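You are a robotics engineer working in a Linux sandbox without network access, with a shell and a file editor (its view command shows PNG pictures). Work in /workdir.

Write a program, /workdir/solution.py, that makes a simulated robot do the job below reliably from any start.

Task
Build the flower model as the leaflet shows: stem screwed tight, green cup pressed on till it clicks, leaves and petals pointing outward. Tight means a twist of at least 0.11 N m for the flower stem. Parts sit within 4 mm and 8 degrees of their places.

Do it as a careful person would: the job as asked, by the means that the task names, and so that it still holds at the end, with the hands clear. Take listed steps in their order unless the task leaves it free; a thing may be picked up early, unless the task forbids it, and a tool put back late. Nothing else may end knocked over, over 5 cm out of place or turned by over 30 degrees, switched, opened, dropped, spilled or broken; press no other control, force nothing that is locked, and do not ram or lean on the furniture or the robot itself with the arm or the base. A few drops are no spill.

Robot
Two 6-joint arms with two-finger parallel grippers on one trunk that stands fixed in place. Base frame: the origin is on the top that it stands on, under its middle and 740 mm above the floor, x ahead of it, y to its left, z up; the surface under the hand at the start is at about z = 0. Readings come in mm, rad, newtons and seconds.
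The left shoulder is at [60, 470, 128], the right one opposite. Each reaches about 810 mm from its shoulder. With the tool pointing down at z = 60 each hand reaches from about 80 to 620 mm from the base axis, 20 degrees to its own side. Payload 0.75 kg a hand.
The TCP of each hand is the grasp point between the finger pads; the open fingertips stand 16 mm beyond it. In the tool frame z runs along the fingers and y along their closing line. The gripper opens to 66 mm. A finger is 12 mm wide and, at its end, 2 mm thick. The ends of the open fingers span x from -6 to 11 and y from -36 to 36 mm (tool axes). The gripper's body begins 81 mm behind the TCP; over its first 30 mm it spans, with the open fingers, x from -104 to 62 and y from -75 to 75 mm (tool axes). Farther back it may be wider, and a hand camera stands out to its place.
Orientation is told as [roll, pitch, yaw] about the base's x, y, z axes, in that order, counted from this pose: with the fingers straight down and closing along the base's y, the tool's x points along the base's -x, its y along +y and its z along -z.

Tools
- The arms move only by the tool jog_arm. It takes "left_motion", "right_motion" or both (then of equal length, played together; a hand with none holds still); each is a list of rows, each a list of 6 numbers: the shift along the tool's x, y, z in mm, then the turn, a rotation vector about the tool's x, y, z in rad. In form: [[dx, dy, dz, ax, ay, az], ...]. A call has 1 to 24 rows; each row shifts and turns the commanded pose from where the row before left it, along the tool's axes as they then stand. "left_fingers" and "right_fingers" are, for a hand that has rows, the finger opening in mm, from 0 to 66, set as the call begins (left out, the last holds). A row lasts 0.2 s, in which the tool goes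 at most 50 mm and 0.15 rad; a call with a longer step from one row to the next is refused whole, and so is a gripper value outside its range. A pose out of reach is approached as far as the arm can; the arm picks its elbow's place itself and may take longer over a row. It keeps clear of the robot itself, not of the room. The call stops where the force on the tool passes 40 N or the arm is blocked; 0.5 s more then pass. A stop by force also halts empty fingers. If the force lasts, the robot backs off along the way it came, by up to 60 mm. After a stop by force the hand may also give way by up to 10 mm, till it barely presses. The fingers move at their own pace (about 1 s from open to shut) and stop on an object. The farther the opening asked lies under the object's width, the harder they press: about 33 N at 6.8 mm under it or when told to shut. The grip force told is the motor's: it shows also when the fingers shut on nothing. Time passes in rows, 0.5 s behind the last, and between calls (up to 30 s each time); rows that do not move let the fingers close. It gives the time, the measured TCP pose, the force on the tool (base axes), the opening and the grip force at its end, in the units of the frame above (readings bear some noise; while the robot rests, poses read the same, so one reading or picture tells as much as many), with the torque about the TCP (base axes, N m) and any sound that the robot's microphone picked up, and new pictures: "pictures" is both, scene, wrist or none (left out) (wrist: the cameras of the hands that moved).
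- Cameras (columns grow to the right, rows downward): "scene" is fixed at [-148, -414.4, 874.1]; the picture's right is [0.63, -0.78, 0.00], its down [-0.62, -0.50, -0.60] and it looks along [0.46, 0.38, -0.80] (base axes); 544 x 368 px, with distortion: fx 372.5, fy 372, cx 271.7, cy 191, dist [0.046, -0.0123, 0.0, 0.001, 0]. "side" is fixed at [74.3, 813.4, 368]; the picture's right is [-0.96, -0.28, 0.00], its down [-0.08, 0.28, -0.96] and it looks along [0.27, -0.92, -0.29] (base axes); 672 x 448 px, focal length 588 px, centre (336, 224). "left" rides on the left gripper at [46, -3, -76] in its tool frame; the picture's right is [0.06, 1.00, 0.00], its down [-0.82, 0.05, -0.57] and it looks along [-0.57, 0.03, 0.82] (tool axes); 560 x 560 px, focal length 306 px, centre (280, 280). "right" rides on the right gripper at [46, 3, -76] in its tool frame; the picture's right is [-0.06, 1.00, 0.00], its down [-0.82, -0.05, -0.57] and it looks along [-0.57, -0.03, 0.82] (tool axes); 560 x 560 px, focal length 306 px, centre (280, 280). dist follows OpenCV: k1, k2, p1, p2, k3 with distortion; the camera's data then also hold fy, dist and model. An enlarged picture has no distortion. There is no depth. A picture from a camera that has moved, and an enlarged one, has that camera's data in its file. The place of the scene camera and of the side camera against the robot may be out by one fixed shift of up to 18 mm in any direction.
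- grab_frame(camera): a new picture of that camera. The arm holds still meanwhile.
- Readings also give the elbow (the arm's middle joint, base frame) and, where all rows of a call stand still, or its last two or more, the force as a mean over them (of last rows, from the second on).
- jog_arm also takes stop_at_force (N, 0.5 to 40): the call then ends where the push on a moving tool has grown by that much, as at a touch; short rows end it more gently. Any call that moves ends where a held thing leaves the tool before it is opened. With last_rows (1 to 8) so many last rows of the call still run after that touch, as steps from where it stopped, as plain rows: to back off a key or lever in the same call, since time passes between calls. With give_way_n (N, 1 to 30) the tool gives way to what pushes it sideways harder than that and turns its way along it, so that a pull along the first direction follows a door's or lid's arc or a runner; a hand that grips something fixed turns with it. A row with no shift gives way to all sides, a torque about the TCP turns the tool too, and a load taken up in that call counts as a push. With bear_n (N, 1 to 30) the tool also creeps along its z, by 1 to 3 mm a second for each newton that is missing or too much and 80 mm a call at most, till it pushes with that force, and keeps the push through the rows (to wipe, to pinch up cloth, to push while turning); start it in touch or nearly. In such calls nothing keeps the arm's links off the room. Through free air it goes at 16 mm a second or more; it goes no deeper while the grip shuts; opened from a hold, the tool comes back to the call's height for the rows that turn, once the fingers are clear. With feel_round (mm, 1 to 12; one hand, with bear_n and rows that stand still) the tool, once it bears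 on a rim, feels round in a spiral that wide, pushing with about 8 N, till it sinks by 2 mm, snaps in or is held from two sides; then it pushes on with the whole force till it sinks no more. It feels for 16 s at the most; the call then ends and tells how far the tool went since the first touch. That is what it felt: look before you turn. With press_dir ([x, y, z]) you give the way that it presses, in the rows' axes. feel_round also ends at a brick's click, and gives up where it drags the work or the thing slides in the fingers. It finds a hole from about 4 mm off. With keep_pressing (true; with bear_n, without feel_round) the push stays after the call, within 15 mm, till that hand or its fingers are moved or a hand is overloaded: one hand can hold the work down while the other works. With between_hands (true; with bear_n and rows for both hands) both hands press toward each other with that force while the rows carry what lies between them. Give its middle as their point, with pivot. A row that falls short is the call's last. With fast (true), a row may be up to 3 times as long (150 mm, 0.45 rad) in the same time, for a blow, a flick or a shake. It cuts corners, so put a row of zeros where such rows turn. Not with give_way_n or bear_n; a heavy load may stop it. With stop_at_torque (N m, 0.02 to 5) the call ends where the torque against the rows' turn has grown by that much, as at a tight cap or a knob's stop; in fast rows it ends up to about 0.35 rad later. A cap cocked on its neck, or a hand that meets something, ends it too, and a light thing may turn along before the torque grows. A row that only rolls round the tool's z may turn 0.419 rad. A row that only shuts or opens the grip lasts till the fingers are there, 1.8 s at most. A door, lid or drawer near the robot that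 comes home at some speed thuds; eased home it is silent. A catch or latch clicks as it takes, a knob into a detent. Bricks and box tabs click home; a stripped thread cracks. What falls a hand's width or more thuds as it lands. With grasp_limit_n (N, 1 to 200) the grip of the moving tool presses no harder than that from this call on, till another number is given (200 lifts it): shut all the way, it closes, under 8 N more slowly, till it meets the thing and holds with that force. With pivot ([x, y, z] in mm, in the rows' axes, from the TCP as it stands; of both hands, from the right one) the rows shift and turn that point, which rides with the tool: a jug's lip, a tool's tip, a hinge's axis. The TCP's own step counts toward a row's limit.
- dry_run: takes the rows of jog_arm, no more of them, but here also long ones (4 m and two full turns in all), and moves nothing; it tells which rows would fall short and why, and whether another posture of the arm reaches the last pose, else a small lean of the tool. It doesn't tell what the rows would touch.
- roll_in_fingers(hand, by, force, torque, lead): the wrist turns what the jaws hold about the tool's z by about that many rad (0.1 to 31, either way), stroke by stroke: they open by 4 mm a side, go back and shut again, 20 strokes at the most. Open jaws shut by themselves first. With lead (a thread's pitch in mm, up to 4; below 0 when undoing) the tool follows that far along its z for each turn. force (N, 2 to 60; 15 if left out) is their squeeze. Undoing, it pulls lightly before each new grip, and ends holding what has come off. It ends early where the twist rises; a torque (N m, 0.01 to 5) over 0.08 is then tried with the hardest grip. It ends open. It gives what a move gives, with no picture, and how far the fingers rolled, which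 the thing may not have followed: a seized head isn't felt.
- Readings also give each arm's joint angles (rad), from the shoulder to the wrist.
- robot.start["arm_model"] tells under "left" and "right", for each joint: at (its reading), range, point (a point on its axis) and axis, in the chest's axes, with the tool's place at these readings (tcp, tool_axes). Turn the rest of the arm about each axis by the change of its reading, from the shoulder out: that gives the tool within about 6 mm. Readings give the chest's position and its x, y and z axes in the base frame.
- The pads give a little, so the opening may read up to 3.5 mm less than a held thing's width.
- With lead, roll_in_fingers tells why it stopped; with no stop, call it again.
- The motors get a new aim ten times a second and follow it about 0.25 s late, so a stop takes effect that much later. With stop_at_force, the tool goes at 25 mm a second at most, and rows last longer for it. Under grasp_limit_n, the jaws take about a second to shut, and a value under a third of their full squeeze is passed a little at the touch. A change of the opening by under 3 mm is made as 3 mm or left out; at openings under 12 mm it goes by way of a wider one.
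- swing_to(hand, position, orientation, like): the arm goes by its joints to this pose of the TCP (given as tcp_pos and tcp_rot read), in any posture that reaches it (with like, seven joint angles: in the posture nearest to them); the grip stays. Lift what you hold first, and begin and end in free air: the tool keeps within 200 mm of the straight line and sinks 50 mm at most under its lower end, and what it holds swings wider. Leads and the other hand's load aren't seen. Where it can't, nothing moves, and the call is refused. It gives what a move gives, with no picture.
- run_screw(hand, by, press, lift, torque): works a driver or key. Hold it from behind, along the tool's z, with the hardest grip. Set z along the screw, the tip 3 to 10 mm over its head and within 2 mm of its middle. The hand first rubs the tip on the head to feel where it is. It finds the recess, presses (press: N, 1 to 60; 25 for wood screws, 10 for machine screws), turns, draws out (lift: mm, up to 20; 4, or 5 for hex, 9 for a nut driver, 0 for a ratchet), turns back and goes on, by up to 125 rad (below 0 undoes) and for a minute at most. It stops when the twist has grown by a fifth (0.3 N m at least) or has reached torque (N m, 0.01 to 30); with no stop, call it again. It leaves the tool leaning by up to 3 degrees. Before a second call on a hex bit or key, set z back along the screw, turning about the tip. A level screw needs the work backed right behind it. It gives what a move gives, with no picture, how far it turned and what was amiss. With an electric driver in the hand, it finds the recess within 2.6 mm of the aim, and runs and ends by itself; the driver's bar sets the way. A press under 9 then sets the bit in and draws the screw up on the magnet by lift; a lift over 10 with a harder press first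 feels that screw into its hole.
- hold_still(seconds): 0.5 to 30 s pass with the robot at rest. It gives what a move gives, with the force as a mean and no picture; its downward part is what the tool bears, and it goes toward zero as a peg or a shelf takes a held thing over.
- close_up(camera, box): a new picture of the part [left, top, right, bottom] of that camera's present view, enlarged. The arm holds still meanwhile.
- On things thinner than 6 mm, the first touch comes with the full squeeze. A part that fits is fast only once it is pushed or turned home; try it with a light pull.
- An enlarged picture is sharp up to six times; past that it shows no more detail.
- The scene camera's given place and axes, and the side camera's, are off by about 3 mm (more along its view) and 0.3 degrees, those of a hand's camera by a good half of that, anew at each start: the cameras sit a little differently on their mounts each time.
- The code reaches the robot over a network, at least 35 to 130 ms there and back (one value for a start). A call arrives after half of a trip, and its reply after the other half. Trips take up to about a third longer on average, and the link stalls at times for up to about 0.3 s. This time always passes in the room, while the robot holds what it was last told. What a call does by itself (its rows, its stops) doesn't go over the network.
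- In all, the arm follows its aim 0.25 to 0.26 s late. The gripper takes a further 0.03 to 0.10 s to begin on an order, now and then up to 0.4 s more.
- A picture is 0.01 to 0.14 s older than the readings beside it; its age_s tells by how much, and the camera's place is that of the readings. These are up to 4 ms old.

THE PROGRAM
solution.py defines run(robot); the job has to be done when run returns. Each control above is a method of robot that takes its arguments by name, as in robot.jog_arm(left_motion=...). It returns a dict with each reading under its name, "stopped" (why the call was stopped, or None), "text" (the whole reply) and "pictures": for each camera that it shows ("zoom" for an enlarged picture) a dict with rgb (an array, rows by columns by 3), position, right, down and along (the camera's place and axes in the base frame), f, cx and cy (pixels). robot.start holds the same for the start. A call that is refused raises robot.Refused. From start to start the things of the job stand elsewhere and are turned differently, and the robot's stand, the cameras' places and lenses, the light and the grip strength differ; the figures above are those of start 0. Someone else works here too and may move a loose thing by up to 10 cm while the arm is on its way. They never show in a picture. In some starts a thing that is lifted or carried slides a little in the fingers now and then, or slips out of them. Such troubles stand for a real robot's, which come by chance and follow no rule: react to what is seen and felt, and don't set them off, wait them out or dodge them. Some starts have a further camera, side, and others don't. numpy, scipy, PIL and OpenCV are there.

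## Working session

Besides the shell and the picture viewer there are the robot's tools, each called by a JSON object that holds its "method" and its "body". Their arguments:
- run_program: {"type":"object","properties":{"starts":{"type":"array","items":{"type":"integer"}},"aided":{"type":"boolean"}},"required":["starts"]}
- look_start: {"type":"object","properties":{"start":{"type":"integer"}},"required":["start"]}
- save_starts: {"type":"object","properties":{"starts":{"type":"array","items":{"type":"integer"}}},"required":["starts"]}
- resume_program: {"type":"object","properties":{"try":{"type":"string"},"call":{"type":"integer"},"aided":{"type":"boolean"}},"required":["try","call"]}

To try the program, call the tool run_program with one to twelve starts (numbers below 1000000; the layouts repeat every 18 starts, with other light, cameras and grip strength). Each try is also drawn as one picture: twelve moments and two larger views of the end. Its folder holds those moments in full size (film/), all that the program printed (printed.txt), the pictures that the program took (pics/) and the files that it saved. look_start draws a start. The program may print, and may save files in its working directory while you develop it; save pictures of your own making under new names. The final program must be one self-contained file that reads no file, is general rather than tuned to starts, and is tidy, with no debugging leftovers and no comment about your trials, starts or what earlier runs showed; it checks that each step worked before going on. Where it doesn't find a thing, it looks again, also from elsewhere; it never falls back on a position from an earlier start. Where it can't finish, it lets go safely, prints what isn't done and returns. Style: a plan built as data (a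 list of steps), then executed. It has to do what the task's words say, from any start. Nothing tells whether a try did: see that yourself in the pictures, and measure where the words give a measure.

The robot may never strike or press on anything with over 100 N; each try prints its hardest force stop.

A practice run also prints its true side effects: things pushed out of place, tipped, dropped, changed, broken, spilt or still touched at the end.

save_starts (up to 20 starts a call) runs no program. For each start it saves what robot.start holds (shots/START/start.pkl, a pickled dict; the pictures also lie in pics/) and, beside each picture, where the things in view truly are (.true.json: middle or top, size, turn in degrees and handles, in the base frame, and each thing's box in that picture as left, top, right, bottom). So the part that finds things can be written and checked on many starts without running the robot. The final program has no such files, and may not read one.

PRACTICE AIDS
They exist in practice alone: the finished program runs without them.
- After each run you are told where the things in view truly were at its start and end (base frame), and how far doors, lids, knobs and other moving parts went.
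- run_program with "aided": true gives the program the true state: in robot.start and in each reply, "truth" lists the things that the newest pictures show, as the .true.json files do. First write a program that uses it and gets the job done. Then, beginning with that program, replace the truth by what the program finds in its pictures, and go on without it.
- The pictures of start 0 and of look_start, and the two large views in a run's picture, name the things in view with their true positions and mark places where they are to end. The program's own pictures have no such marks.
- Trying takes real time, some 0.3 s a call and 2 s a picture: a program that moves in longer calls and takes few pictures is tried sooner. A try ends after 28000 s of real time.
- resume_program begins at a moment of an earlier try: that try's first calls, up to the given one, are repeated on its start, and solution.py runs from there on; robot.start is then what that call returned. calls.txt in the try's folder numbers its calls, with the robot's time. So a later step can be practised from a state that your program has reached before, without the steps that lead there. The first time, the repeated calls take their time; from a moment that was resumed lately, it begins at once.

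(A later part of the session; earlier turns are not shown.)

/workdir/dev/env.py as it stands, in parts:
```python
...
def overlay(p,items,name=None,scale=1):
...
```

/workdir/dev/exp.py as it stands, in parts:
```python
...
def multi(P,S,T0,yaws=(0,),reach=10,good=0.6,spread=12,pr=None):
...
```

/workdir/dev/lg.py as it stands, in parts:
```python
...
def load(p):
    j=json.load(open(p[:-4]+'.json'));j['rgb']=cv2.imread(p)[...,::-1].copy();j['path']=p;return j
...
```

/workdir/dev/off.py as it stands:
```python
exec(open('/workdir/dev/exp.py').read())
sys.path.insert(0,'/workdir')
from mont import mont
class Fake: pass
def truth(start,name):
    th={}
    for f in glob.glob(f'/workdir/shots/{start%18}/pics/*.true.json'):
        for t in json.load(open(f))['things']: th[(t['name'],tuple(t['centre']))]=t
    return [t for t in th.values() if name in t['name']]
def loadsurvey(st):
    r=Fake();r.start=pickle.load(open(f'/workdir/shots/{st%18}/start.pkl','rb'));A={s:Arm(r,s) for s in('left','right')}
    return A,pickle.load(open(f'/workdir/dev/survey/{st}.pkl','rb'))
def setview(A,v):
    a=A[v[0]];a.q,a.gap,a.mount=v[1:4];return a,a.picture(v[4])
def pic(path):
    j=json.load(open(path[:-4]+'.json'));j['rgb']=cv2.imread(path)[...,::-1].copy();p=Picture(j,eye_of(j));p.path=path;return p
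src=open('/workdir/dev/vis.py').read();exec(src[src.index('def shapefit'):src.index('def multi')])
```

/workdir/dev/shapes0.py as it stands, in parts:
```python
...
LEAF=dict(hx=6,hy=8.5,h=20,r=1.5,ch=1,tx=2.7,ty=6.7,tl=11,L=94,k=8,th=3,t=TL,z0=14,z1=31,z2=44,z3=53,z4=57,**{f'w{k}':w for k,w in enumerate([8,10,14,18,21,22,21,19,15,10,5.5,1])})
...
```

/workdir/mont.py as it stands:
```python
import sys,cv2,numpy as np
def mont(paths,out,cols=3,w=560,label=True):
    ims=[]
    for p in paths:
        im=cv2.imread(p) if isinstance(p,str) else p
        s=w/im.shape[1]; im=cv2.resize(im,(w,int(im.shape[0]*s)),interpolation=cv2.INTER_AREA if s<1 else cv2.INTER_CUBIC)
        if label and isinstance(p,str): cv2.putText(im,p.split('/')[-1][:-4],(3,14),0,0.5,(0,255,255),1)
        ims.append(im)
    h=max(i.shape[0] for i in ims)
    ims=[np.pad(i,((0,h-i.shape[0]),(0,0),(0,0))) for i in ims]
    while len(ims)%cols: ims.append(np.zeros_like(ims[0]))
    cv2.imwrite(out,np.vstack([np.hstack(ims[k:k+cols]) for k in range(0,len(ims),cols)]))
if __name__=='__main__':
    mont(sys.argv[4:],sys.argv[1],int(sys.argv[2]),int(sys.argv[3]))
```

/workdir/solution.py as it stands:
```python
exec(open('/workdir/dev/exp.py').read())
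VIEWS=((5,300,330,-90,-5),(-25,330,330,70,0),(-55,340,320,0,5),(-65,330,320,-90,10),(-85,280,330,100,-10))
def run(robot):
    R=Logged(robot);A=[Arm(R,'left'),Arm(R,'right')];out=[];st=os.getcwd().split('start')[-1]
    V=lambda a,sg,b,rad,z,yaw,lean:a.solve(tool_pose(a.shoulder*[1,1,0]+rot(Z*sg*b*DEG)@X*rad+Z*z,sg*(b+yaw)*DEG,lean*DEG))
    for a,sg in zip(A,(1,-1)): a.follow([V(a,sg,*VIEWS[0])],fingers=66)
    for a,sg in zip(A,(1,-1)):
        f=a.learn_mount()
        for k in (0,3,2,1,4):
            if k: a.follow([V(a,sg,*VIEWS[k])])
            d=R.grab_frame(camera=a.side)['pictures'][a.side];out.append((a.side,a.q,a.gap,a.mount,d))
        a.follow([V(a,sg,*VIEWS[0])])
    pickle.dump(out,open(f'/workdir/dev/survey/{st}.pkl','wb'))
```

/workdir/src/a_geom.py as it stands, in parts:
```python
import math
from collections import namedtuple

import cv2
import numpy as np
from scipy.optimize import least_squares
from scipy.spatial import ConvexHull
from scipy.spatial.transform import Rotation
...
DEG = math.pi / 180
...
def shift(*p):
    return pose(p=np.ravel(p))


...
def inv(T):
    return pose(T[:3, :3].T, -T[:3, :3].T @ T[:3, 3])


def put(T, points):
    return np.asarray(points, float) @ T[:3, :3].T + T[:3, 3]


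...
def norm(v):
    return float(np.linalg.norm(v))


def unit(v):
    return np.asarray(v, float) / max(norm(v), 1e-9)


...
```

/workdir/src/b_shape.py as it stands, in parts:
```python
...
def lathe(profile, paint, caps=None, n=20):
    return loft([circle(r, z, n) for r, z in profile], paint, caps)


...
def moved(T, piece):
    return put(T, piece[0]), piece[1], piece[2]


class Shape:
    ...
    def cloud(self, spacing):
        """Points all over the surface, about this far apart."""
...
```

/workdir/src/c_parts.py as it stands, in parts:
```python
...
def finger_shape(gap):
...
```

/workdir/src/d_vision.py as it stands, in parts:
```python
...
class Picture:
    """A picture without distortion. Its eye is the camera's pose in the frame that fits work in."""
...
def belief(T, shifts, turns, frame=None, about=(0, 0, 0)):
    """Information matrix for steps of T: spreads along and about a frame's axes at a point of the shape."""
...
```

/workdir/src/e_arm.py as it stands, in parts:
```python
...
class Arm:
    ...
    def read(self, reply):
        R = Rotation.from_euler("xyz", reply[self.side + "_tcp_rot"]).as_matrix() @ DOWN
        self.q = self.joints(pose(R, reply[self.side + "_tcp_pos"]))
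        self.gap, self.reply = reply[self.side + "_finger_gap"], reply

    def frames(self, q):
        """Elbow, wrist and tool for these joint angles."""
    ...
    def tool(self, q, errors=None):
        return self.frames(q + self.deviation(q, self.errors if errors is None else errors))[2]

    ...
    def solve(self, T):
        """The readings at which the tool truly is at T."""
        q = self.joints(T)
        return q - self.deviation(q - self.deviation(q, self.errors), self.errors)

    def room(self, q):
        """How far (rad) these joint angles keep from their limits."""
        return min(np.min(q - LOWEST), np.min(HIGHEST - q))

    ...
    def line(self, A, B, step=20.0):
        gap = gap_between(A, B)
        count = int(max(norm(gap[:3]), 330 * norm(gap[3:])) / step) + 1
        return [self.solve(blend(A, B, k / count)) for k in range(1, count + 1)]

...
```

View /workdir/start0/pics/000_scene.png

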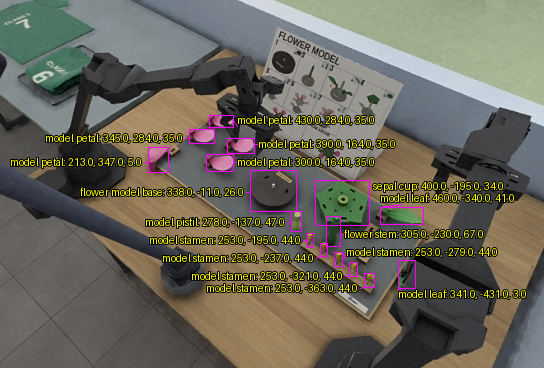

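View /workdir/start0/pics/000_side.png

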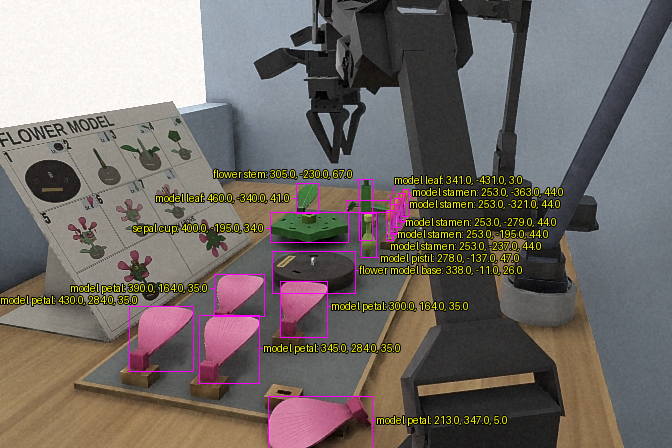

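```bash
cd /workdir; cat > /tmp/l.py <<'E'
exec(open('/workdir/dev/off.py').read())
print(truth(0,'petal')[0]); print(truth(0,'stem')[0])
for st in range(18):
    s=f'{st}:'
    for n in('base','stem','cup','pistil','leaf','petal','stamen'):
        T=truth(st,n)
        if n in('petal',): T=[t for t in T if t['tilt']>8]
        if n=='stamen': T=[t for t in T if t['tilt']>8] or T[:1]
        s+=f' {n[:4]}'+''.join(f"({t['centre'][0]:.0f},{t['centre'][1]:.0f},{t['centre'][2]:.0f} y{t.get('yaw',0):.0f} t{t.get('tilt',0):.0f})" for t in T)
    print(s)
E
python3 /tmp/l.py; cat dev/vis.py | sed -n '/def shapefit/,/def multi/p'; cat dev/shapes0.py | head -30
```

```text
{'name': 'model petal', 'centre': [213.0, 347.0, 5.0], 'size': [92.0, 62.0, 55.0], 'yaw': 25.0, 'tilt': 33, 'foot_top_z': [-48.0, 58.0]}
{'name': 'flower stem', 'centre': [305.0, -230.0, 67.0], 'size': [26.0, 26.0, 117.0], 'yaw': -90.0, 'tilt': 0, 'foot_top_z': [8.0, 125.0]}
0: base(338,-11,26 y87 t0) stem(305,-230,67 y-90 t0) cup(400,-195,34 y-90 t0) pist(278,-137,47 y37 t0) leaf(460,-340,41 y-90 t3)(341,-431,3 y-166 t35) peta(213,347,5 y25 t33) stam(253,-195,44 y-90 t0)
1: base(332,121,26 y-175 t0) stem(301,-122,67 y-90 t0) cup(396,-87,34 y-90 t0) pist(296,-249,47 y-95 t0) leaf(474,-306,7 y96 t31)(391,-233,41 y-90 t3) peta(126,320,4 y-31 t31)(510,430,5 y116 t30) stam(249,-87,44 y-90 t0)
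2: base(289,104,26 y-88 t0) stem(305,-130,67 y-90 t0) cup(406,-68,34 y1 t0) pist(244,-45,47 y159 t0) leaf(460,-240,41 y-90 t3)(355,-308,7 y41 t31) peta(181,284,8 y15 t26)(321,423,10 y-93 t31) stam(253,-95,44 y-90 t0)
3: base(306,-46,26 y-90 t0) stem(302,-246,67 y-90 t0) cup(396,-211,34 y-90 t0) pist(251,-158,47 y36 t0) leaf(457,-356,41 y-90 t3)(392,-357,41 y-90 t3) peta(194,283,8 y-30 t26)(339,347,11 y-37 t46)(485,361,8 y-89 t26)(189,155,8 y30 t26) stam(250,-211,44 y-90 t0)
4: base(323,-3,26 y-19 t0) stem(305,-230,67 y-90 t0) cup(400,-195,34 y-90 t0) pist(295,-384,47 y-88 t0) leaf(460,-340,41 y-90 t3)(395,-340,41 y-90 t3) peta(203,331,6 y-112 t34)(467,305,15 y155 t17) stam(253,-195,44 y-90 t0)
5: base(311,26,26 y9 t0) stem(300,-226,67 y-90 t0) cup(394,-191,34 y-90 t0) pist(188,-254,47 y-133 t0) leaf(478,-401,7 y84 t31)(389,-336,41 y-90 t3) peta(180,285,8 y2 t26)(482,376,4 y173 t31) stam(248,-191,44 y-90 t0)
6: base(224,14,26 y87 t0) stem(254,-211,67 y-90 t0) cup(348,-176,34 y-90 t0) pist(146,-268,47 y33 t0) leaf(409,-322,41 y-90 t3)(344,-322,41 y-90 t3) peta(20,270,4 y-89 t31)(228,347,13 y-110 t19) stam(202,-176,44 y-90 t0)
7: base(271,-22,26 y-19 t0) stem(305,-230,67 y-90 t0) cup(400,-195,34 y-90 t0) pist(220,-485,11 y-174 t96) leaf(460,-340,41 y-90 t3)(395,-340,41 y-90 t3) peta(194,219,8 y-5 t26)(496,319,5 y106 t29) stam(253,-195,44 y-90 t0)
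8: base(338,14,26 y-179 t0) stem(289,-214,67 y-90 t0) cup(384,-179,34 y-90 t0) pist(199,-183,47 y52 t0) leaf(444,-324,41 y-90 t3)(379,-324,41 y-90 t3) peta(199,155,8 y-4 t26)(493,365,4 y142 t31) stam(237,-179,44 y-90 t0)
9: base(290,113,26 y-91 t0) stem(305,-130,67 y-90 t0) cup(400,-95,34 y-90 t0) pist(331,-290,47 y173 t0) leaf(460,-240,41 y-90 t3)(188,-304,3 y-67 t35) peta(223,445,7 y-146 t28) stam(253,-95,44 y-90 t0)
10: base(363,15,26 y-19 t0) stem(305,-230,67 y-90 t0) cup(400,-195,34 y-90 t0) pist(101,-333,11 y-88 t96) leaf(460,-340,41 y-90 t3)(395,-340,41 y-90 t3) peta(107,178,4 y-91 t31)(497,357,4 y118 t31) stam(253,-195,44 y-90 t0)
11: base(258,7,26 y142 t0) stem(289,-228,67 y-89 t0) cup(383,-191,34 y-89 t0) pist(185,-251,47 y131 t0) leaf(446,-335,41 y-89 t3)(381,-336,41 y-89 t3) peta(213,323,10 y-83 t33)(440,357,8 y-52 t26) stam(237,-193,44 y-89 t0)
12: base(205,15,26 y-87 t0) stem(255,-180,67 y-90 t0) cup(350,-145,34 y-90 t0) pist(221,-446,11 y5 t96) leaf(410,-290,41 y-90 t3)(345,-290,41 y-90 t3) peta(448,409,4 y122 t31) stam(203,-145,44 y-90 t0)
13: base(269,67,26 y-57 t0) stem(302,-149,67 y-89 t0) cup(396,-112,34 y-89 t0) pist(196,-65,47 y-143 t0) leaf(459,-257,41 y-89 t3)(394,-258,41 y-89 t3) peta(128,280,4 y-149 t31)(274,429,15 y-137 t17)(489,372,8 y178 t26) stam(249,-114,44 y-89 t0)
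14: base(354,7,26 y-90 t0) stem(305,-230,67 y-90 t0) cup(400,-195,34 y-90 t0) pist(328,-386,47 y-83 t0) leaf(460,-340,41 y-90 t3)(395,-340,41 y-90 t3) peta(128,319,4 y-95 t31)(508,347,8 y-155 t26) stam(253,-195,44 y-90 t0)
15: base(350,-17,26 y-12 t0) stem(297,-231,67 y-89 t0) cup(391,-195,34 y-89 t0) pist(211,-376,47 y107 t0) leaf(501,-376,3 y-108 t35)(329,-402,7 y116 t31) peta(199,316,15 y4 t17)(497,357,4 y-72 t31) stam(245,-197,44 y-89 t0)
16: base(256,46,26 y87 t0) stem(305,-180,67 y-90 t0) cup(400,-145,34 y-90 t0) pist(196,-188,47 y141 t0) leaf(460,-290,41 y-90 t3)(395,-290,41 y-90 t3) peta(258,398,14 y-45 t19) stam(253,-145,44 y-90 t0)
17: base(263,36,26 y-171 t0) stem(301,-180,67 y-89 t0) cup(394,-142,34 y-89 t0) pist(325,-347,47 y-175 t0) leaf(523,-363,3 y29 t35)(393,-288,41 y-89 t3) peta(203,389,11 y-54 t35)(523,321,4 y113 t31) stam(248,-146,44 y-89 t0)
def shapefit(make,p,free,views,rounds=6,reach=2.5,sig=None,verbose=True):
    "views: list of [picture,pose]; joint Gauss-Newton of poses and parameters"
    p=dict(p);p0=dict(p);n=len(free);sig=sig or {}
    for it in range(rounds):
        S=make(p);dS=[]
        for k in free: dS.append((make({**p,k:p[k]+0.01}).points-S.points)/0.01)
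        dS=np.array(dS)
        H=np.diag([1/sig.get(k,3.)**2 for k in free]);g=H@np.array([p0[k]-p[k] for k in free]);res=[];keep=[]
        for v in views:
            P,T=v[:2];scr=joined([P.triangles(*o) for o in P.screens]) if P.screens else None
            l=outline(P,S,T,scr,400)
            if l is None: keep.append(None);continue
            sc=P.f/np.median(put(inv(P.eye)@T,l.points)[:,2]);span=max(3,reach*sc)
            off,m=find_edges(P,l,span);uv,J=edge_rows(P,T,l.points,l.normals)
            D=dS[:,l.ends[:,0]]*(1-l.share)+dS[:,l.ends[:,1]]*l.share
            B=np.einsum('kij,ij->ik',D,J[:,:3])
            w=ramp(m,0.05,0.45)/(1+(off/(0.4*span))**2)**2/(0.25*span)**2*0.3
            A=J.T@(J*w[:,None])+(v[2] if len(v)>2 else belief(T,20,0.2));C=J.T@(B*w[:,None]);a=J.T@(w*off)
            Ai=np.linalg.inv(A);H=H+B.T@(B*w[:,None])-C.T@Ai@C;g=g+B.T@(w*off)-C.T@Ai@a
            keep.append((Ai,C,a));res.append(np.median(np.abs(off[m>0.1]))/sc if (m>0.1).any() else 9)
        d=np.linalg.solve(H,g)
        for k,x in zip(free,d): p[k]+=x
        for v,kp in zip(views,keep):
            if kp: v[1]=v[1]@step_of(kp[0]@(kp[2]-kp[1]@d))
        reach=max(0.6,reach*0.75)
    sd=np.sqrt(np.diag(np.linalg.inv(H)))
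    if verbose: print('res mm',np.round(res,2));print(', '.join(f'{k}={p[k]:.2f}({s:.2f})' for k,s in zip(free,sd)))
    return p
def multi(P,S,T0,yaws=(0,),reach=10,good=0.75,spread=12,pr=None,rolls=(0,)):
# parametric shapes for measuring
def cup_shape(p):
    rim=[]
    for k in range(5):
        for r,a in ((p['r0'],0),(p['r1'],p['a1']),(p['r2'],p['a2']),(p['r3'],36),(p['r2'],72-p['a2']),(p['r1'],72-p['a1'])):
            rim.append([r*math.cos((72*k+a)*DEG),r*math.sin((72*k+a)*DEG)])
    rim=np.array(rim)
    plate=loft([np.c_[rim,np.full(30,z)] for z in(-p['th'],0)],'green side',('green side','green'))
    marks=[]
    for k in range(5):
        marks+=[moved(turn(Z,72*k*DEG)@shift(p['rs'],0,0),decal(oblong(p['sx'],p['sy'],0.02),'hole')),
                moved(turn(Z,(72*k+36)*DEG),decal(circle(p['hr'],0.02,16,(p['rh'],0)),'hole'))]
    return Shape(plate,lathe([(p['br'],0),(p['br'],p['bh'])],'blank',('blank','lime'),24),decal(circle(p['pr'],p['bh']+0.02),'hole'),*marks)
CUP=dict(r0=63.03,r1=62.55,a1=18,r2=75.83,a2=34.26,r3=76.46,th=15,rs=51,sx=3.29,sy=7.29,hr=3.28,rh=34,br=14,bh=14.5,pr=5.3)
def base_shape(p):
    R=p['R'];e=p['e']
    body=lathe([(R,-24),(R,-e),(R-0.3*e,-0.3*e),(R-e,0)],'slate',n=64)
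    marks=[moved(turn(Z,s*p['sa']*DEG)@shift(p['rs'],0,0),decal(oblong(p['sx'],p['sy'],0.02),'hole')) for s in(1,-1)]
    return Shape(body,lathe([(p['sr'],0),(p['sr'],p['sh']-1),(p['sr']-0.8,p['sh'])],'steel'),moved(shift(p['lx'],0,0),decal(oblong(p['lw'],p['ll'],0.1),'label')),*marks)
BASE=dict(R=66,e=2,sa=70,rs=38,sx=3.3,sy=7.3,sr=3.8,sh=12,lx=49,lw=6,ll=25)
def grip_block(p,paint):
    hx,hy,h,r=p['hx'],p['hy'],p['h'],p['r']
    rings=[oblong(hx-r+r*math.sin(a),hy-r+r*math.sin(a),z+s*r*math.cos(a),r*math.sin(a)) for z,s,aa in((r,-1,(15,50,90)),(h-r,1,(90,50,15))) for a in np.array(aa)*DEG]
    c=p['ch']
    tab=loft([oblong(p['tx']-c,p['ty']-c,-p['tl']),oblong(p['tx'],p['ty'],c-p['tl']),oblong(p['tx'],p['ty'],0.5)],paint)
    return loft(rings,paint),tab
def blade(stations,cupping,thick,paint):
    s=np.linspace(-1,1,7);rings=[]
    for x,z,w in stations:
        top=np.c_[np.full(7,x),w*s,z+cupping*(w*s)**2]
```

```bash
cd /workdir; rm -f v/*.png; cat mont.py; cat > /tmp/l.py <<'E'
exec(open('/workdir/dev/off.py').read())
ims=[]
for n in ['leaf0','leaf1','leaf2','leaf4','leaf5','leaf6','leaf7','leafown0','leafown1']:
    d=pickle.load(open(f'dev/views/{n}.pkl','rb'));P=Picture(d,d['eye'])
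    T=d['T']
    if 'own' not in n:
        P.screens=[(finger_shape(d['hand'][1]),d['hand'][0])]
        f=multi(P,LEAF.shape,T,reach=8,spread=6,pr=lambda T:belief(T,10,0.05,about=LEAF.shape.middle));T=f.pose;print(n,f.score,P.rgb.shape)
    ims.append(cv2.resize(overlay(P,[(LEAF.shape,T)]),(500,500)))
cv2.imwrite('v/a.png',np.vstack([np.hstack(ims[i:i+3]) for i in(0,3,6)]))
E
python3 /tmp/l.py; sed -n 30,52p dev/shapes0.py
```

```text
import sys,cv2,numpy as np
def mont(paths,out,cols=3,w=560,label=True):
    ims=[]
    for p in paths:
        im=cv2.imread(p) if isinstance(p,str) else p
        s=w/im.shape[1]; im=cv2.resize(im,(w,int(im.shape[0]*s)),interpolation=cv2.INTER_AREA if s<1 else cv2.INTER_CUBIC)
        if label and isinstance(p,str): cv2.putText(im,p.split('/')[-1][:-4],(3,14),0,0.5,(0,255,255),1)
        ims.append(im)
    h=max(i.shape[0] for i in ims)
    ims=[np.pad(i,((0,h-i.shape[0]),(0,0),(0,0))) for i in ims]
    while len(ims)%cols: ims.append(np.zeros_like(ims[0]))
    cv2.imwrite(out,np.vstack([np.hstack(ims[k:k+cols]) for k in range(0,len(ims),cols)]))
if __name__=='__main__':
    mont(sys.argv[4:],sys.argv[1],int(sys.argv[2]),int(sys.argv[3]))
leaf0 0.5264153558451784 (560, 560, 3)
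leaf1 0.3019946696277847 (560, 560, 3)
leaf2 0.07704192211621685 (560, 560, 3)
leaf4 0.13603832176257794 (560, 560, 3)
leaf5 0.0 (560, 560, 3)
leaf6 0.0 (560, 560, 3)
leaf7 0.13852444465531888 (560, 560, 3)
        top=np.c_[np.full(7,x),w*s,z+cupping*(w*s)**2]
        rings.append(np.vstack([top-[0,0,thick],top[::-1]]))
    return loft(rings,paint)
def blade_shape(p,n,paints):
    L=p['L'];t=np.array(p['t'])
    from scipy.interpolate import CubicSpline
    z=CubicSpline(np.linspace(0,1,5),[p[f'z{k}'] for k in range(5)])(t)
    st=[(p['hx']-0.5+(L-p['hx']+0.5)*t[k],z[k],p[f'w{k}']) for k in range(n)]
    return Shape(*grip_block(p,paints[0]),blade(st,p['k']/1000,p['th'],paints[1])),st
TP=[0,.1,.2,.3,.4,.5,.6,.7,.78,.85,.91,.96,.99,1]
PETAL=dict(hx=6.5,hy=8.5,h=18,r=1.5,ch=1,tx=2.7,ty=6.7,tl=11,L=85,k=8,th=3,t=TP,z0=12,z1=23,z2=32,z3=39,z4=44,**{f'w{k}':w for k,w in enumerate([8,11,15,20,24,28,30.5,31,29,26,21,14,7,2])})
def petal_shape(p): return blade_shape(p,14,('magenta','pink'))[0]
TL=[0,.08,.16,.25,.35,.45,.55,.65,.75,.85,.93,1]
LEAF=dict(hx=6,hy=8.5,h=20,r=1.5,ch=1,tx=2.7,ty=6.7,tl=11,L=94,k=8,th=3,t=TL,z0=14,z1=31,z2=44,z3=53,z4=57,**{f'w{k}':w for k,w in enumerate([8,10,14,18,21,22,21,19,15,10,5.5,1])})
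def leaf_shape(p): return blade_shape(p,12,('green','green'))[0]
def prof(p,n): return [(p[f'r{k}'],p[f'z{k}']) for k in range(n)]
def pd(L): return {**{f'r{k}':a[0] for k,a in enumerate(L)},**{f'z{k}':a[1] for k,a in enumerate(L)}}
PISTIL=pd([(3.8,-11),(4.7,-10),(4.7,0),(9,0.01),(13,10),(12,18),(8,27),(4,32),(4,52),(8,57),(8,65),(4,67)])
def pistil_shape(p): return Shape(lathe(prof(p,12),'lime'))
STAMEN=pd([(2,-11),(2.7,-10),(2.7,0),(5,0.01),(5,2),(2.7,2.01),(2.7,37),(7,42),(7,54),(3,59)])
def stamen_shape(p): return Shape(lathe(prof(p,10),['cream']*6+['yellow']*3))
STEM=pd([(13,0),(13,14),(10,40),(9,105),(5,105.01),(5,116),(4,117)])
def stem_shape(p): return Shape(lathe(prof(p,7),'green',n=24))
```

View /workdir/v/a.png

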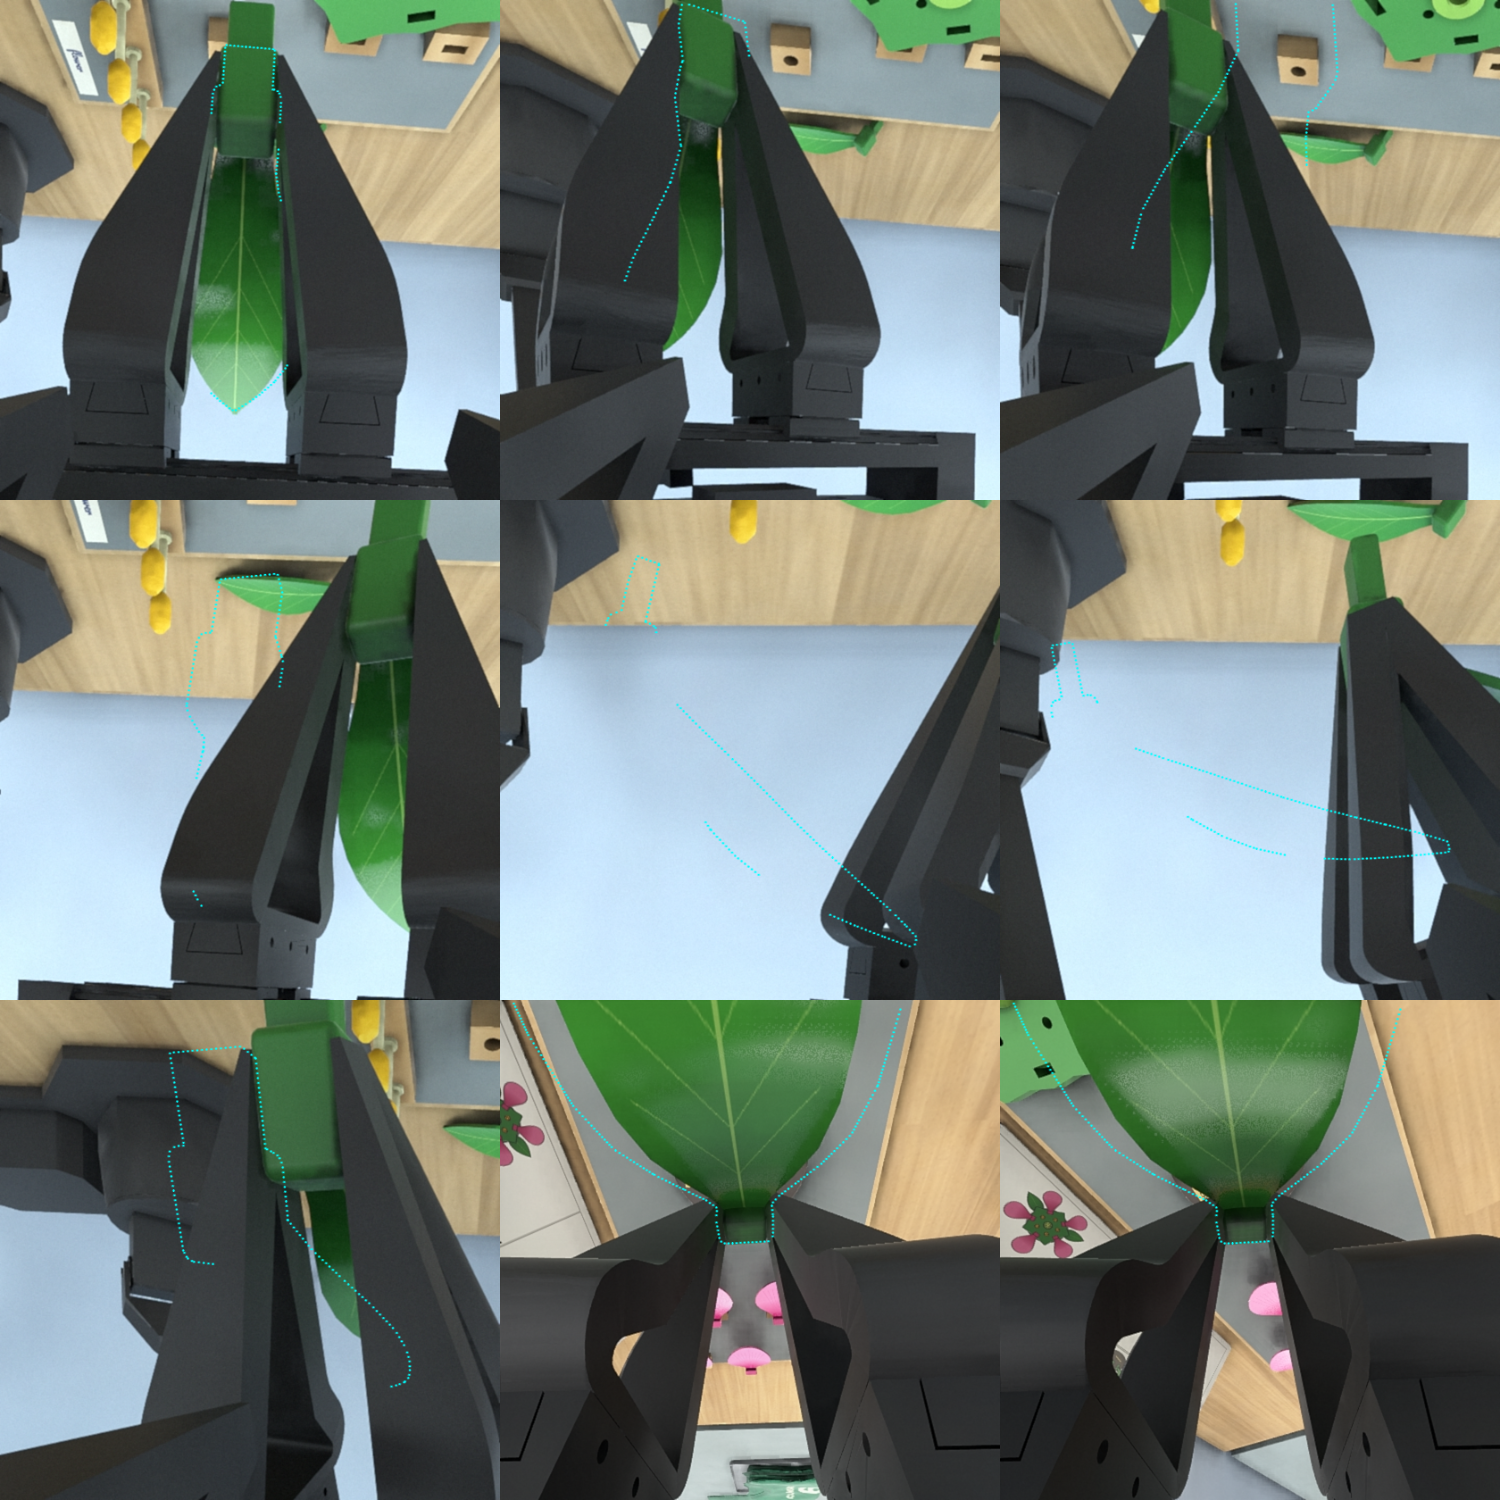

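```bash
cd /workdir; ls runs/012_start0 | head -20; for r in 011 012 013; do echo == $r; cut -c1-230 runs/${r}_start0/printed.txt | tail -25; done; grep -v close_up runs/013_start0/calls.log | cut -c1-250 | tail -14
```

```text
calls.log
calls.txt
film
film.png
o055.png
o071.png
o090.png
o109.png
o128.png
pics
printed.txt
solution.py
== 011
off [-1.7 -0.6  7.1] [-0.6  0.2 -0. ] [ 0.23  0.19 -0.12  0.45 -0.2  -0.23]
off [-1.7 -1.1  7.2] [-1.   0.3 -0. ] [ 0.21  0.61 -0.09  0.5  -0.26 -0.24]
time: 127.2
left_tcp_pos: [284.1, 335.3, 229.3]
left_tcp_rot: [0.01, -0.019, -0.003]
left_ft_force: [1.2, -0.4, -0.5]
left_moment: [-0.01, 0.01, -0.01]
left_finger_gap: 65.9
left_grasp_force: 0.1
left_joint angles: [0.555, -0.33, 0.0, 1.908, -0.017, 1.553, 0.55]
left_elbow: [25.2, 491.1, 430.9]
right_tcp_pos: [338.7, -16.0, 123.4]
right_tcp_rot: [-0.037, -0.021, -2.053]
right_ft_force: [-1.2, -0.9, -0.7]
right_moment: [-0.01, -0.18, -0.01]
right_finger_gap: 17.3
right_grasp_force: 18.5
right_joint angles: [1.007, 0.691, 0.0, 0.874, 0.035, 1.599, 3.06]
right_elbow: [187.2, -270.0, 321.0]
chest position: [0.0, 0.1, 127.8]
chest axes: [[1.0, 0.0, 0.0], [0.0, 1.0, 0.0], [0.0, 0.0, 1.0]]
fingers rolled: 4.171
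strokes: 6
stopped: the arm has no room for the strokes
off [ 0.8 -3.6 10.8] [ 0.1 -1.4 74.1]
== 012
stem height [ 1.83 -1.74  4.24] q5 -2.151109393242305
   3 0 0.04 0.28 13.0 17.6 [ 2.3 -2.1 84.8] None
   3 1 0.02 0.3 12.5 17.6 [ 2.3 -2.3 84.7] None
   3 2 0.02 0.49 12.1 17.6 [ 2.1 -2.3 84.7] None
   3 3 0.08 0.39 12.2 17.6 [ 1.9 -2.3 84.6] None
   3 4 0.03 0.34 12.8 17.3 [ 1.6 -2.3 84.6] None
   3 5 0.06 0.45 12.5 17.3 [ 1.4 -2.2 84.4] None
   3 6 0.03 0.3 12.2 17.3 [ 1.9 -1.8 84.3] None
   3 7 0.01 0.31 16.1 17.3 [ 1.9 -1.9 84.2] None
   3 8 0.04 0.17 16.1 17.3 [ 1.9 -1.9 84.1] None
   3 9 0.05 0.4 16.0 17.3 [ 1.9 -1.9 84.1] None
   3 10 0.03 0.23 16.6 17.3 [ 1.9 -1.9 84. ] None
128  stem 1.00 233 [339.3 -13.1  35.3] [  0.2  -0.3 152.6] 
stem height [ 2.16 -1.75  3.48] q5 -2.150927982369727
   4 0 0.05 0.42 12.8 17.6 [ 1.6 -1.9 81.7] None
   4 1 0.07 0.52 12.7 17.6 [ 1.7 -1.8 81.6] None
   4 2 0.07 0.51 12.8 17.6 [ 1.8 -1.8 81.5] None
   4 3 0.04 0.25 12.6 17.6 [ 1.9 -1.7 81.4] None
   4 4 0.04 0.42 12.6 17.6 [ 1.9 -1.7 81.4] None
   4 5 0.04 0.31 13.2 17.6 [ 2.  -1.8 81.3] None
   4 6 0.03 0.41 12.9 17.6 [ 2.1 -1.4 81.2] None
   4 7 0.04 0.28 13.0 17.6 [ 2.3 -1.4 81. ] None
   4 8 0.03 0.49 12.5 17.6 [ 2.2 -1.5 81. ] None
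   4 9 0.06 0.22 13.3 17.6 [ 2.2 -1.6 80.9] None
   4 10 0.02 0.49 12.7 17.6 [ 2.  -1.7 80.8] None
== 013
146  stem 1.00 227 [338.8 -12.7  34.3] [0.3 0.1 0.3] 
stem height [ 1.64 -1.34  2.45]
147  base 0.85 261 [338.1 -12.6  31.8] [ 0.3 -0.5 -5.4] 
   0 0 0.05 0.44 12.7 17.0 [ 1.  -0.4 88.3] None
   0 1 0.05 -0.06 13.0 17.0 [ 0.8 -0.6 88.5] None
   0 2 0.06 0.27 12.5 17.0 [ 0.5 -0.9 88.5] None
   0 3 0.02 0.22 13.0 17.0 [-0.1 -1.  88.4] None
   0 4 0.01 0.24 12.9 17.0 [-0.5 -1.1 88.3] None
   0 5 0.02 0.38 12.5 17.0 [-0.8 -0.8 88.2] None
   0 6 0.06 0.41 12.7 17.0 [-1.1 -0.5 88.1] None
   0 7 0.14 0.85 12.2 17.0 [-1.4  0.1 88. ] None
   0 8 0.14 0.59 13.6 17.6 [ 0.2  0.  88.1] None
164  stem 1.00 226 [339.1 -12.4  33.8] [0.2 0.1 0.9] 
stem height [1.06 0.26 2.01]
165  base 0.84 261 [338.2 -12.2  32.1] [ 0.2 -0.5 -5.5] 
   1 0 0.18 1.24 12.8 17.6 [ 0.8 -0.1 82.2] None
   1 1 0.15 1.24 12.0 17.3 [ 1.1 -0.6 82.1] None
174  stem 1.00 224 [339.4 -12.7  33.8] [0.3 0.1 0.9] 
stem height [ 1.28 -0.36  1.65]
175  base 0.84 262 [339.  -12.7  32.1] [ 0.3 -0.5 -5.6] 
   2 0 0.3 1.93 32.8 16.7 [-1.5  0.3 86.2] None
   2 1 0.21 1.47 32.4 16.5 [-4.   2.7 86. ] None
162 t=225.1 jog_arm {'right_motion': 1} pos [339.9, -15.6, 118.8] F [-1.9, -4.6, -0.1] M [-0.08, -0.04, 0.01] gap 32.4 0.0 | 
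163 t=225.9 jog_arm {'right_motion': 1} pos [340.6, -14.9, 114.0] F [0.0, -0.4, 3.0] M [-0.12, -0.03, -0.02] gap 32.4 0.1 | 
166 t=227.9 jog_arm {'right_motion': 1, 'grasp_limit_n': 15, 'right_fingers': 0.0} pos [340.9, -15.6, 112.8] F [-5.7, -9.5, -1.2] M [0.09, -0.25, -0.04] gap 17.3 12.7 | 
167 t=228.9 jog_arm {'right_motion': 2} pos [341.7, -15.7, 112.8] F [-5.8, -9.4, -1.3] M [0.2, -0.03, 0.18] gap 17.6 12.8 | 
168 t=229.9 jog_arm {'right_motion': 2} pos [342.0, -16.2, 112.7] F [-6.8, -10.6, -1.0] M [0.21, -0.1, 0.15] gap 17.3 12.0 | 
169 t=230.9 jog_arm {'right_motion': 1, 'right_fingers': 32.0} pos [342.3, -15.6, 111.6] F [2.2, 4.5, 1.8] M [-0.19, 0.05, -0.01] gap 32.4 0.1 | 
170 t=232.8 jog_arm {'right_motion': 6, 'right_fingers': 32.0} pos [340.1, -17.1, 112.3] F [5.0, 7.2, -2.2] M [0.14, -0.08, -0.05] gap 32.4 0.1 | 
171 t=233.6 jog_arm {'right_motion': 1} pos [340.0, -15.2, 114.7] F [1.6, 2.8, -2.3] M [-0.2, 0.0, 0.0] gap 32.4 0.0 | 
172 t=234.4 jog_arm {'right_motion': 1} pos [341.7, -14.0, 117.6] F [9.4, 15.8, 1.8] M [-0.19, 0.02, -0.01] gap 32.4 0.0 | 
173 t=235.1 jog_arm {'right_motion': 1} pos [340.8, -15.8, 117.0] F [-1.0, -2.5, 0.2] M [0.24, -0.05, 0.03] gap 32.4 0.1 | 
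176 t=236.4 jog_arm {'right_motion': 1, 'grasp_limit_n': 30, 'right_fingers': 0.0} pos [340.5, -15.8, 116.6] F [1.6, 2.0, 6.3] M [-0.07, 0.13, 0.0] gap 17.0 32.6 | 
177 t=237.4 jog_arm {'right_motion': 2} pos [339.4, -15.3, 116.8] F [-4.9, -6.6, 0.7] M [0.24, -0.21, 0.3] gap 16.7 32.8 | 
178 t=238.4 jog_arm {'right_motion': 2} pos [337.0, -12.9, 116.6] F [-3.5, -3.3, 0.0] M [-0.05, -0.03, 0.21] gap 16.5 32.4 | 
179 t=239.4 jog_arm {'right_motion': 1, 'right_fingers': 32.0} pos [338.2, -15.7, 113.8] F [-4.9, -7.8, -1.3] M [0.13, -0.09, -0.04] gap 32.4 0.0 | 
```

```bash
cd /workdir; cat runs/013_start0/solution.py; echo ------; cat runs/010_start0/solution.py; echo -----; cat runs/019_start0/solution.py | head -40
```

```text
exec(open('/workdir/dev/exp.py').read())
def run(robot):
    R,L,a,B,base,cup=restore('stem',robot);R.n=141;a.read(robot.start);a.aim=a.q+np.mean(lags(a.q),0)
    p=base.pose[:3,3]+[2,-1.7,0];yaw=bearing(a,p);stem=Thing(STEM,shift(p+[0,0,2]))
    def at(roll): return tool_pose(p+[0,0,85],yaw-roll)
    for k,F in enumerate((15,15,30)):
        a.follow([a.solve(at(-2.2))],fingers=32);a.settle(at(-2.2),0.7)
        f,P=observe(R,a,None,stem);print('stem height',(inv(base.pose)@f.pose)[:3,3]);observe(R,a,None,base,others=[(STEM.shape,f.pose)])
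        a.fingers(0,grasp_limit_n=F);big=0
        for j in range(11):
            r=a.jog([[0,0,0,0,0,0.2]]*2);a.aim=a.aim+[0,0,0,0,0,0.4]
            print('  ',k,j,r['right_moment'][2],lag(a)[5],r['right_grasp_force'],a.gap,(a.pose[:3,3]-p).round(1),r['stopped'])
            big+=abs(r['right_moment'][2])>0.12
            if lag(a)[5]>5 or big>1: break
        a.fingers(32)
------
exec(open('/workdir/dev/exp.py').read())
def run(robot):
    R=Logged(robot);L,Rt=arms=[Arm(R,'left'),Arm(R,'right')];B=Bearings(arms)
    for a in arms: m=a.mount.copy();f=a.learn_mount();print('mount',f.score,show(inv(m)@a.mount),a.mount[:3,3])
    base=Thing(BASE,shift(338,-11,32)@turn(Z,-3*DEG));cup=Thing(CUP,shift(407.4,-195,44.5))
    for t in(base,cup): B.mark(t,(10,10,0.3),np.array([0.1,0.1,5])*DEG)
    for a,views in((L,[(base,0,15),(base,90,0),(base,-90,0),(base,170,-20),(base,0,-5)]),(Rt,[(cup,0,0),(cup,100,10),(cup,-100,10),(base,0,15),(base,-90,0),(base,90,0),(base,-165,-20)])):
        for th,yaw,lean in views:
            for k in range(0,40,4):
                T=viewpose(a,th.pose[:3,3],220,bearing(a,th.pose[:3,3])+yaw*DEG,lean*DEG);T=shift(-unit((th.pose[:3,3]-a.shoulder)*[1,1,0])*k*2)@T
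                if a.room(a.solve(T))>0.03: break
            else: continue
            travel(a,T,160);print('   err',gap_between(T,a.pose)*np.r_[1,1,1,57,57,57])
            observe(R,a,B,th)
        print(a.errors/DEG)
        travel(a,tool_pose([280,330 if a is L else -330,230]))
    print(show(base.pose),show(cup.pose))
    save('cal',R,L,Rt,B,base,cup)
    # base by its stud
    a=L;p=base.pose[:3,3];yaw=bearing(a,p)
    G=tool_pose(p+[0,0,3],yaw)@shift(-3.5,0,-16)
    travel(a,shift(0,0,50)@G,150,fingers=30);f,_=observe(R,a,None,base);p=base.pose[:3,3]
    G=tool_pose(p+[0,0,3],yaw)@shift(-3.5,0,-16)
    a.move(shift(0,0,15)@G);a.move(G,5);a.settle(G);print('err',gap_between(G,a.pose));a.fingers(0);a.call('hold_still',seconds=1);a.look()
    a.move(shift(0,0,15)@G,4);a.call('hold_still',seconds=1);a.look();print('lifted',gap_between(G,a.pose))
    H=shift(-60,20,0)@G@turn(Z,50*DEG)
    a.move(shift(0,0,15)@H,8);a.look();a.move(H,3);a.fingers(30);a.move(shift(0,0,80)@H);a.look()
-----
exec(open('/workdir/dev/exp.py').read())
def run(robot):
    R,L,a,B,base,cup=restore('leaf',robot);seat=a.seat
    rel=inv(grip(4,180*DEG,10*DEG));H=a.pose;P0=L.pose
    travel(L,tool_pose([250,250,260],-90*DEG),260)
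    showoff(R,a,L,LEAF,rel,'leaf',np.array([330,-90,230]),[(90,0),(45,0),(0,0),(0,-25),(135,0),(180,0),(180,25),(90,25),(90,-15)])
    travel(L,tool_pose([250,250,260],-90*DEG),260)
    goal=lambda x,y,z,tilt=(0,0,0):seat@shift(x,y,z)@pose(rot(np.array(tilt)*DEG))@shift(0,0,14)@inv(rel)
    here=lambda:show(inv(seat)@a.pose@rel@shift(0,0,-14))
    down=lambda f:a.bend(-Z*f,put(rel,[0,0,-14]))
    travel(a,goal(0,0,10),250)
    for tilt in((0,0,0),(3,3,0)):
      for off in((0,0),(1.2,0),(0,1.2),(-1.2,-1.2),(0,-2),(2,1)):
        a.move(shift(0,0,4-(inv(seat)@a.pose@rel)[2,3]+14)@a.pose,3);G=goal(*off,3,tilt);a.move(G,3);a.settle(G,0.6);h=here()
        G=goal(*off,-1,tilt);a.move(G,1.5,push=down(4));t=here()
        spiral(a,G,down(4),0.5,2.8,3);print(tilt,off,'touch',t,'spiral',here())
```

```bash
cd /workdir; cat dev/m_tray2.py | head -20; cat > src/g_room.py <<'E'


# ----------------------------------------------------------------------------
# The table: what stands where, and how much room it leaves the hands.
# ----------------------------------------------------------------------------
class Setback(Exception):
    """A step did not go as planned."""


class Thing:
    """Its pose is counted from its host's (a hand or another thing), if it has one."""

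    def __init__(self, kind, T, trust=1.0):
        self.kind, self.local, self.trust = kind, T, trust
        self.host, self.seat, self.failures = None, None, 0

    @property
    def pose(self):
        return self.host.pose @ self.local if self.host else self.local

    @pose.setter
    def pose(self, T):
        self.local = inv(self.host.pose) @ T if self.host else T

    @property
    def middle(self):
        return put(self.pose, self.kind.shape.middle)

    @property
    def upright(self):
        return self.pose[2, 2] > math.cos(9 * DEG)

    def attach(self, host):
        T, self.host = self.pose, host
        self.pose = T


@lru_cache(None)
def hand_hull(gap):
    """Corners, planes and the index of each convex piece's first plane."""
    pieces = list(finger_shape(gap).points.reshape(4, 10, 3)[::2, :8])
    for back, front, half, far, near in ((-30, 26, min(gap / 2 + 42, 75), -82, -60), (-24, 24, 75, -112, -81),
                                         (20, 64, 22, -125, -74), (-106, 30, 42, -160, -106),
                                         (-42, 42, 42, -230, -111)):
        pieces.append(np.array([[x, y, z] for x in (back, front) for y in (-half, half) for z in (far, near)]))
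    planes = [np.unique(ConvexHull(piece).equations.round(4), axis=0) for piece in pieces]
    return np.vstack(pieces), np.vstack(planes), np.cumsum([0] + [len(p) for p in planes[:-1]])


def fixtures(arms):
    """Points on the camera's pole and on the arms' feet."""
    posts = [lathe([(50, 0), (50, 50), (30, 90), (40, 400)], "blank")]
    posts += [moved(shift(*arm.shoulder[:2], 0), lathe([(105, 0), (105, 22), (75, 25), (75, 175)], "blank"))
              for arm in arms]
    return Shape(*posts).cloud(15.0)


class Table:
    def __init__(self, arms):
        self.arms, self.things, self.fixtures = arms, [], fixtures(arms)

    def all(self, *kinds):
        return [thing for thing in self.things if thing.kind in kinds]

    def one(self, kind):
        return next(iter(self.all(kind)), None)

    def loose(self, *kinds):
        return [thing for thing in self.all(*kinds) if thing.seat is None and thing.host not in self.arms]

    def held(self, arm):
        return next((thing for thing in self.things if thing.host is arm), None)

    def shapes(self, *without):
        return [(thing.kind.shape, thing.pose) for thing in self.things
                if thing not in without and thing.kind not in (TRAY, BOARD)]

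    def floor(self, points):
        """The height of the tray or the table under these points."""
        tray = self.one(TRAY)
        if tray is None:
            return TRAY_TOP / 2
        return TRAY_TOP * np.all(np.abs(put(inv(tray.pose), points)[..., :2]) < TRAY_HALF + 8, axis=-1)


class Room:
    """The room that one arm has among all things but some."""

    def __init__(self, table, arm, *without):
        self.table, self.arm = table, arm
        other = table.arms[1 - table.arms.index(arm)]
        self.points = np.vstack([put(thing.pose, thing.kind.cloud) for thing in table.things
                                 if thing not in without and thing.host is not arm]
                                + [table.fixtures, put(other.pose, hand_hull(66)[0])])
        self.tree = cKDTree(self.points)

    def hand(self, T, gap):
        corners, planes, firsts = hand_hull(round(gap))
        corners = put(T, corners)
        least = np.min(corners[:, 2] - self.table.floor(corners))
        near = self.points[self.tree.query_ball_point(put(T, [-15, 0, -105]), 175)]
        if len(near):
            heights = planes[:, :3] @ put(inv(T), near).T + planes[:, 3:]
            least = min(least, np.maximum.reduceat(heights, firsts).min())
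        return least

    def part(self, kind, T):
        points = put(T, kind.cloud[::2])
        return min(self.tree.query(points, distance_upper_bound=40)[0].min() - 1.5,
                   np.min(points[:, 2] - self.table.floor(points)))

    def whole(self, q, gap):
        """The clearance of the forearm, the hand and what it holds."""
        elbow, wrist, _ = self.arm.frames(q)
        forearm = self.tree.query(np.linspace(blend_point(elbow, wrist), wrist, 6), distance_upper_bound=90)[0].min() - 40
        T, held = self.arm.tool(q), self.table.held(self.arm)
        return min(forearm, self.hand(T, gap), self.part(held.kind, T @ held.local) if held else 99)

    def route(self, goal, gap):
        """A clear path of readings to the goal: straight if that will do, else over the top."""
        arm, best = self.arm, (3.0, None)
        A, B = arm.pose, arm.tool(goal)
        enough = min(22, self.whole(arm.q, gap) - 1.5, self.whole(goal, gap) - 1.5)
        for height, pull in ((0, 0), (110, 0), (160, 0), (210, 0), (260, 0), (310, 0), (260, 90), (340, 90)):
            ends = []
            for T in (A, B):
                inward = (arm.shoulder - T[:3, 3]) * [1, 1, 0]
                ends.append(shift(unit(inward) * min(pull, norm(inward) - 330) * (norm(inward) > 330)
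                                  + Z * max(0, height - T[2, 3])) @ T)
            rise, fall = (np.clip(arm.line(*pair, 40), LOWEST + 0.03, HIGHEST - 0.03)
                          for pair in ((A, ends[0]), (B, ends[1])))
            path = [*rise, *fall[::-1], goal] if height else [goal]
            least = 99.0
            for last, q in zip([arm.q] + path, path):
                for between in np.linspace(last, q, int(np.abs((q - last) * SWEEPS).sum() / 25) + 2)[1:]:
                    least = min(least, self.whole(between, gap)) if least > min(best[0], enough) else least
            if least > enough:
                return path
            best = max(best, (least, path), key=lambda option: option[0])
        if best[1] is None:
            raise Setback("there is no clear way for the arm")
        return best[1]

    def stance(self, options):
        """The cheapest of (cost, tool pose, way out, finger gap, ...) options, with its full cost."""
        rated, best = [], (math.inf, None)
        for option in options:
            cost, T, out = option[:3]
            cost += strain(self.arm, T)
            if cost < math.inf:
                rated.append((cost + strain(self.arm, shift(out) @ T), option))
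        for cost, option in sorted(rated, key=lambda pair: pair[0]):
            if cost >= best[0]:
                break
            _, T, out, gap = option[:4]
            for share in (0, 0.5, 1):
                clear = self.hand(shift(out * share) @ T, gap) if cost < best[0] else 0
                cost += math.inf if clear < 1.5 else (max(0, 9 + 6 * share - clear) / 7) ** 2
            if cost < best[0]:
                best = cost, option
        return best


def blend_point(a, b):
    return (a + b) / 2


def strain(arm, T):
    """What it costs to bring the joints so near their limits."""
    q = arm.solve(T)
    slack = arm.room(q)
    return math.inf if slack < 0.02 else (max(0, 0.3 - slack) / 0.25) ** 2 + 0.05 * q[3] ** 2 + 0.01 * q[5] ** 2


SWEEPS = np.array([500, 400, 300, 150, 200, 100])
E
python3 - <<'E'
s=open('/workdir/src/a_geom.py').read()
s=s.replace("from collections import namedtuple\n","from collections import namedtuple\nfrom functools import lru_cache\n").replace("import ConvexHull","import ConvexHull, cKDTree").replace("from scipy.optimize import least_squares\n","")
open('/workdir/src/a_geom.py','w').write(s)
s=open('/workdir/src/g_room.py').read()
s=s.replace("blend_point(elbow, wrist)","(elbow + wrist) / 2").replace('''def blend_point(a, b):
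    return (a + b) / 2


''','')
open('/workdir/src/g_room.py','w').write(s)
E
```

```text
exec(open('/workdir/dev/off.py').read())
def make(p):
    P=[decal(oblong(p['hx'],p['hy'],0),'felt'),loft([oblong(p['hx']+5,p['hy']+5,z) for z in(-8,-0.1)],'wood')]
    def block(x,y,hx,hy,h): return moved(shift(x,y,0),loft([oblong(hx,hy,z) for z in(0,h)],'wood'))
    for x,y in((-90,120),(-5,120),(80,120),(-50,0),(40,0)): P+=[block(x+p['dx'],y+p['py'],p['bx'],p['by'],p['h']),moved(shift(x+p['dx'],y+p['py'],p['h']),decal(oblong(7.5,3.5,.02),'hole'))]
    for x in(45,110): P+=[block(x+p['dx'],p['ly'],p['bx'],p['by'],p['h']),moved(shift(x+p['dx'],p['ly'],p['h']),decal(oblong(7.5,3.5,.02),'hole'))]
    P+=[block(p['sx'],p['sy'],p['sw'],p['sw'],p['h']),block(p['rx'],p['ry'],p['rw'],p['rl'],p['rh'])]
    return Shape(*P)
p=dict(hx=150,hy=375,dx=0,py=238,ly=-262,bx=18,by=13,h=15,sx=-30,sy=-290,sw=15,rx=-97,ry=-249,rw=12,rl=104,rh=12)
views=[];S=make(p)
for st in(0,7,10,3):
    A,V=loadsurvey(st);c=truth(st,'cup')[0]['centre']
    for v in V:
        a,P=setview(A,v);T=shift(c[0]-50,c[1]+165,8)
        r=fit([P],S,T,30,belief(T,25,0.06),count=400);print(st,v[0],'%.2f'%r.score,r.seen,show(r.pose))
        if r.score>0.4 and r.seen>250: views.append([P,r.pose,belief(r.pose,20,0.06)])
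for rep in range(2): p=shapefit(make,p,list(p),views,rounds=6,reach=4-rep,verbose=rep)
S=make(p);mont([overlay(P,[(S,T)]) for P,T,_ in views[:6]],'/workdir/v/a.png',3,560)
```

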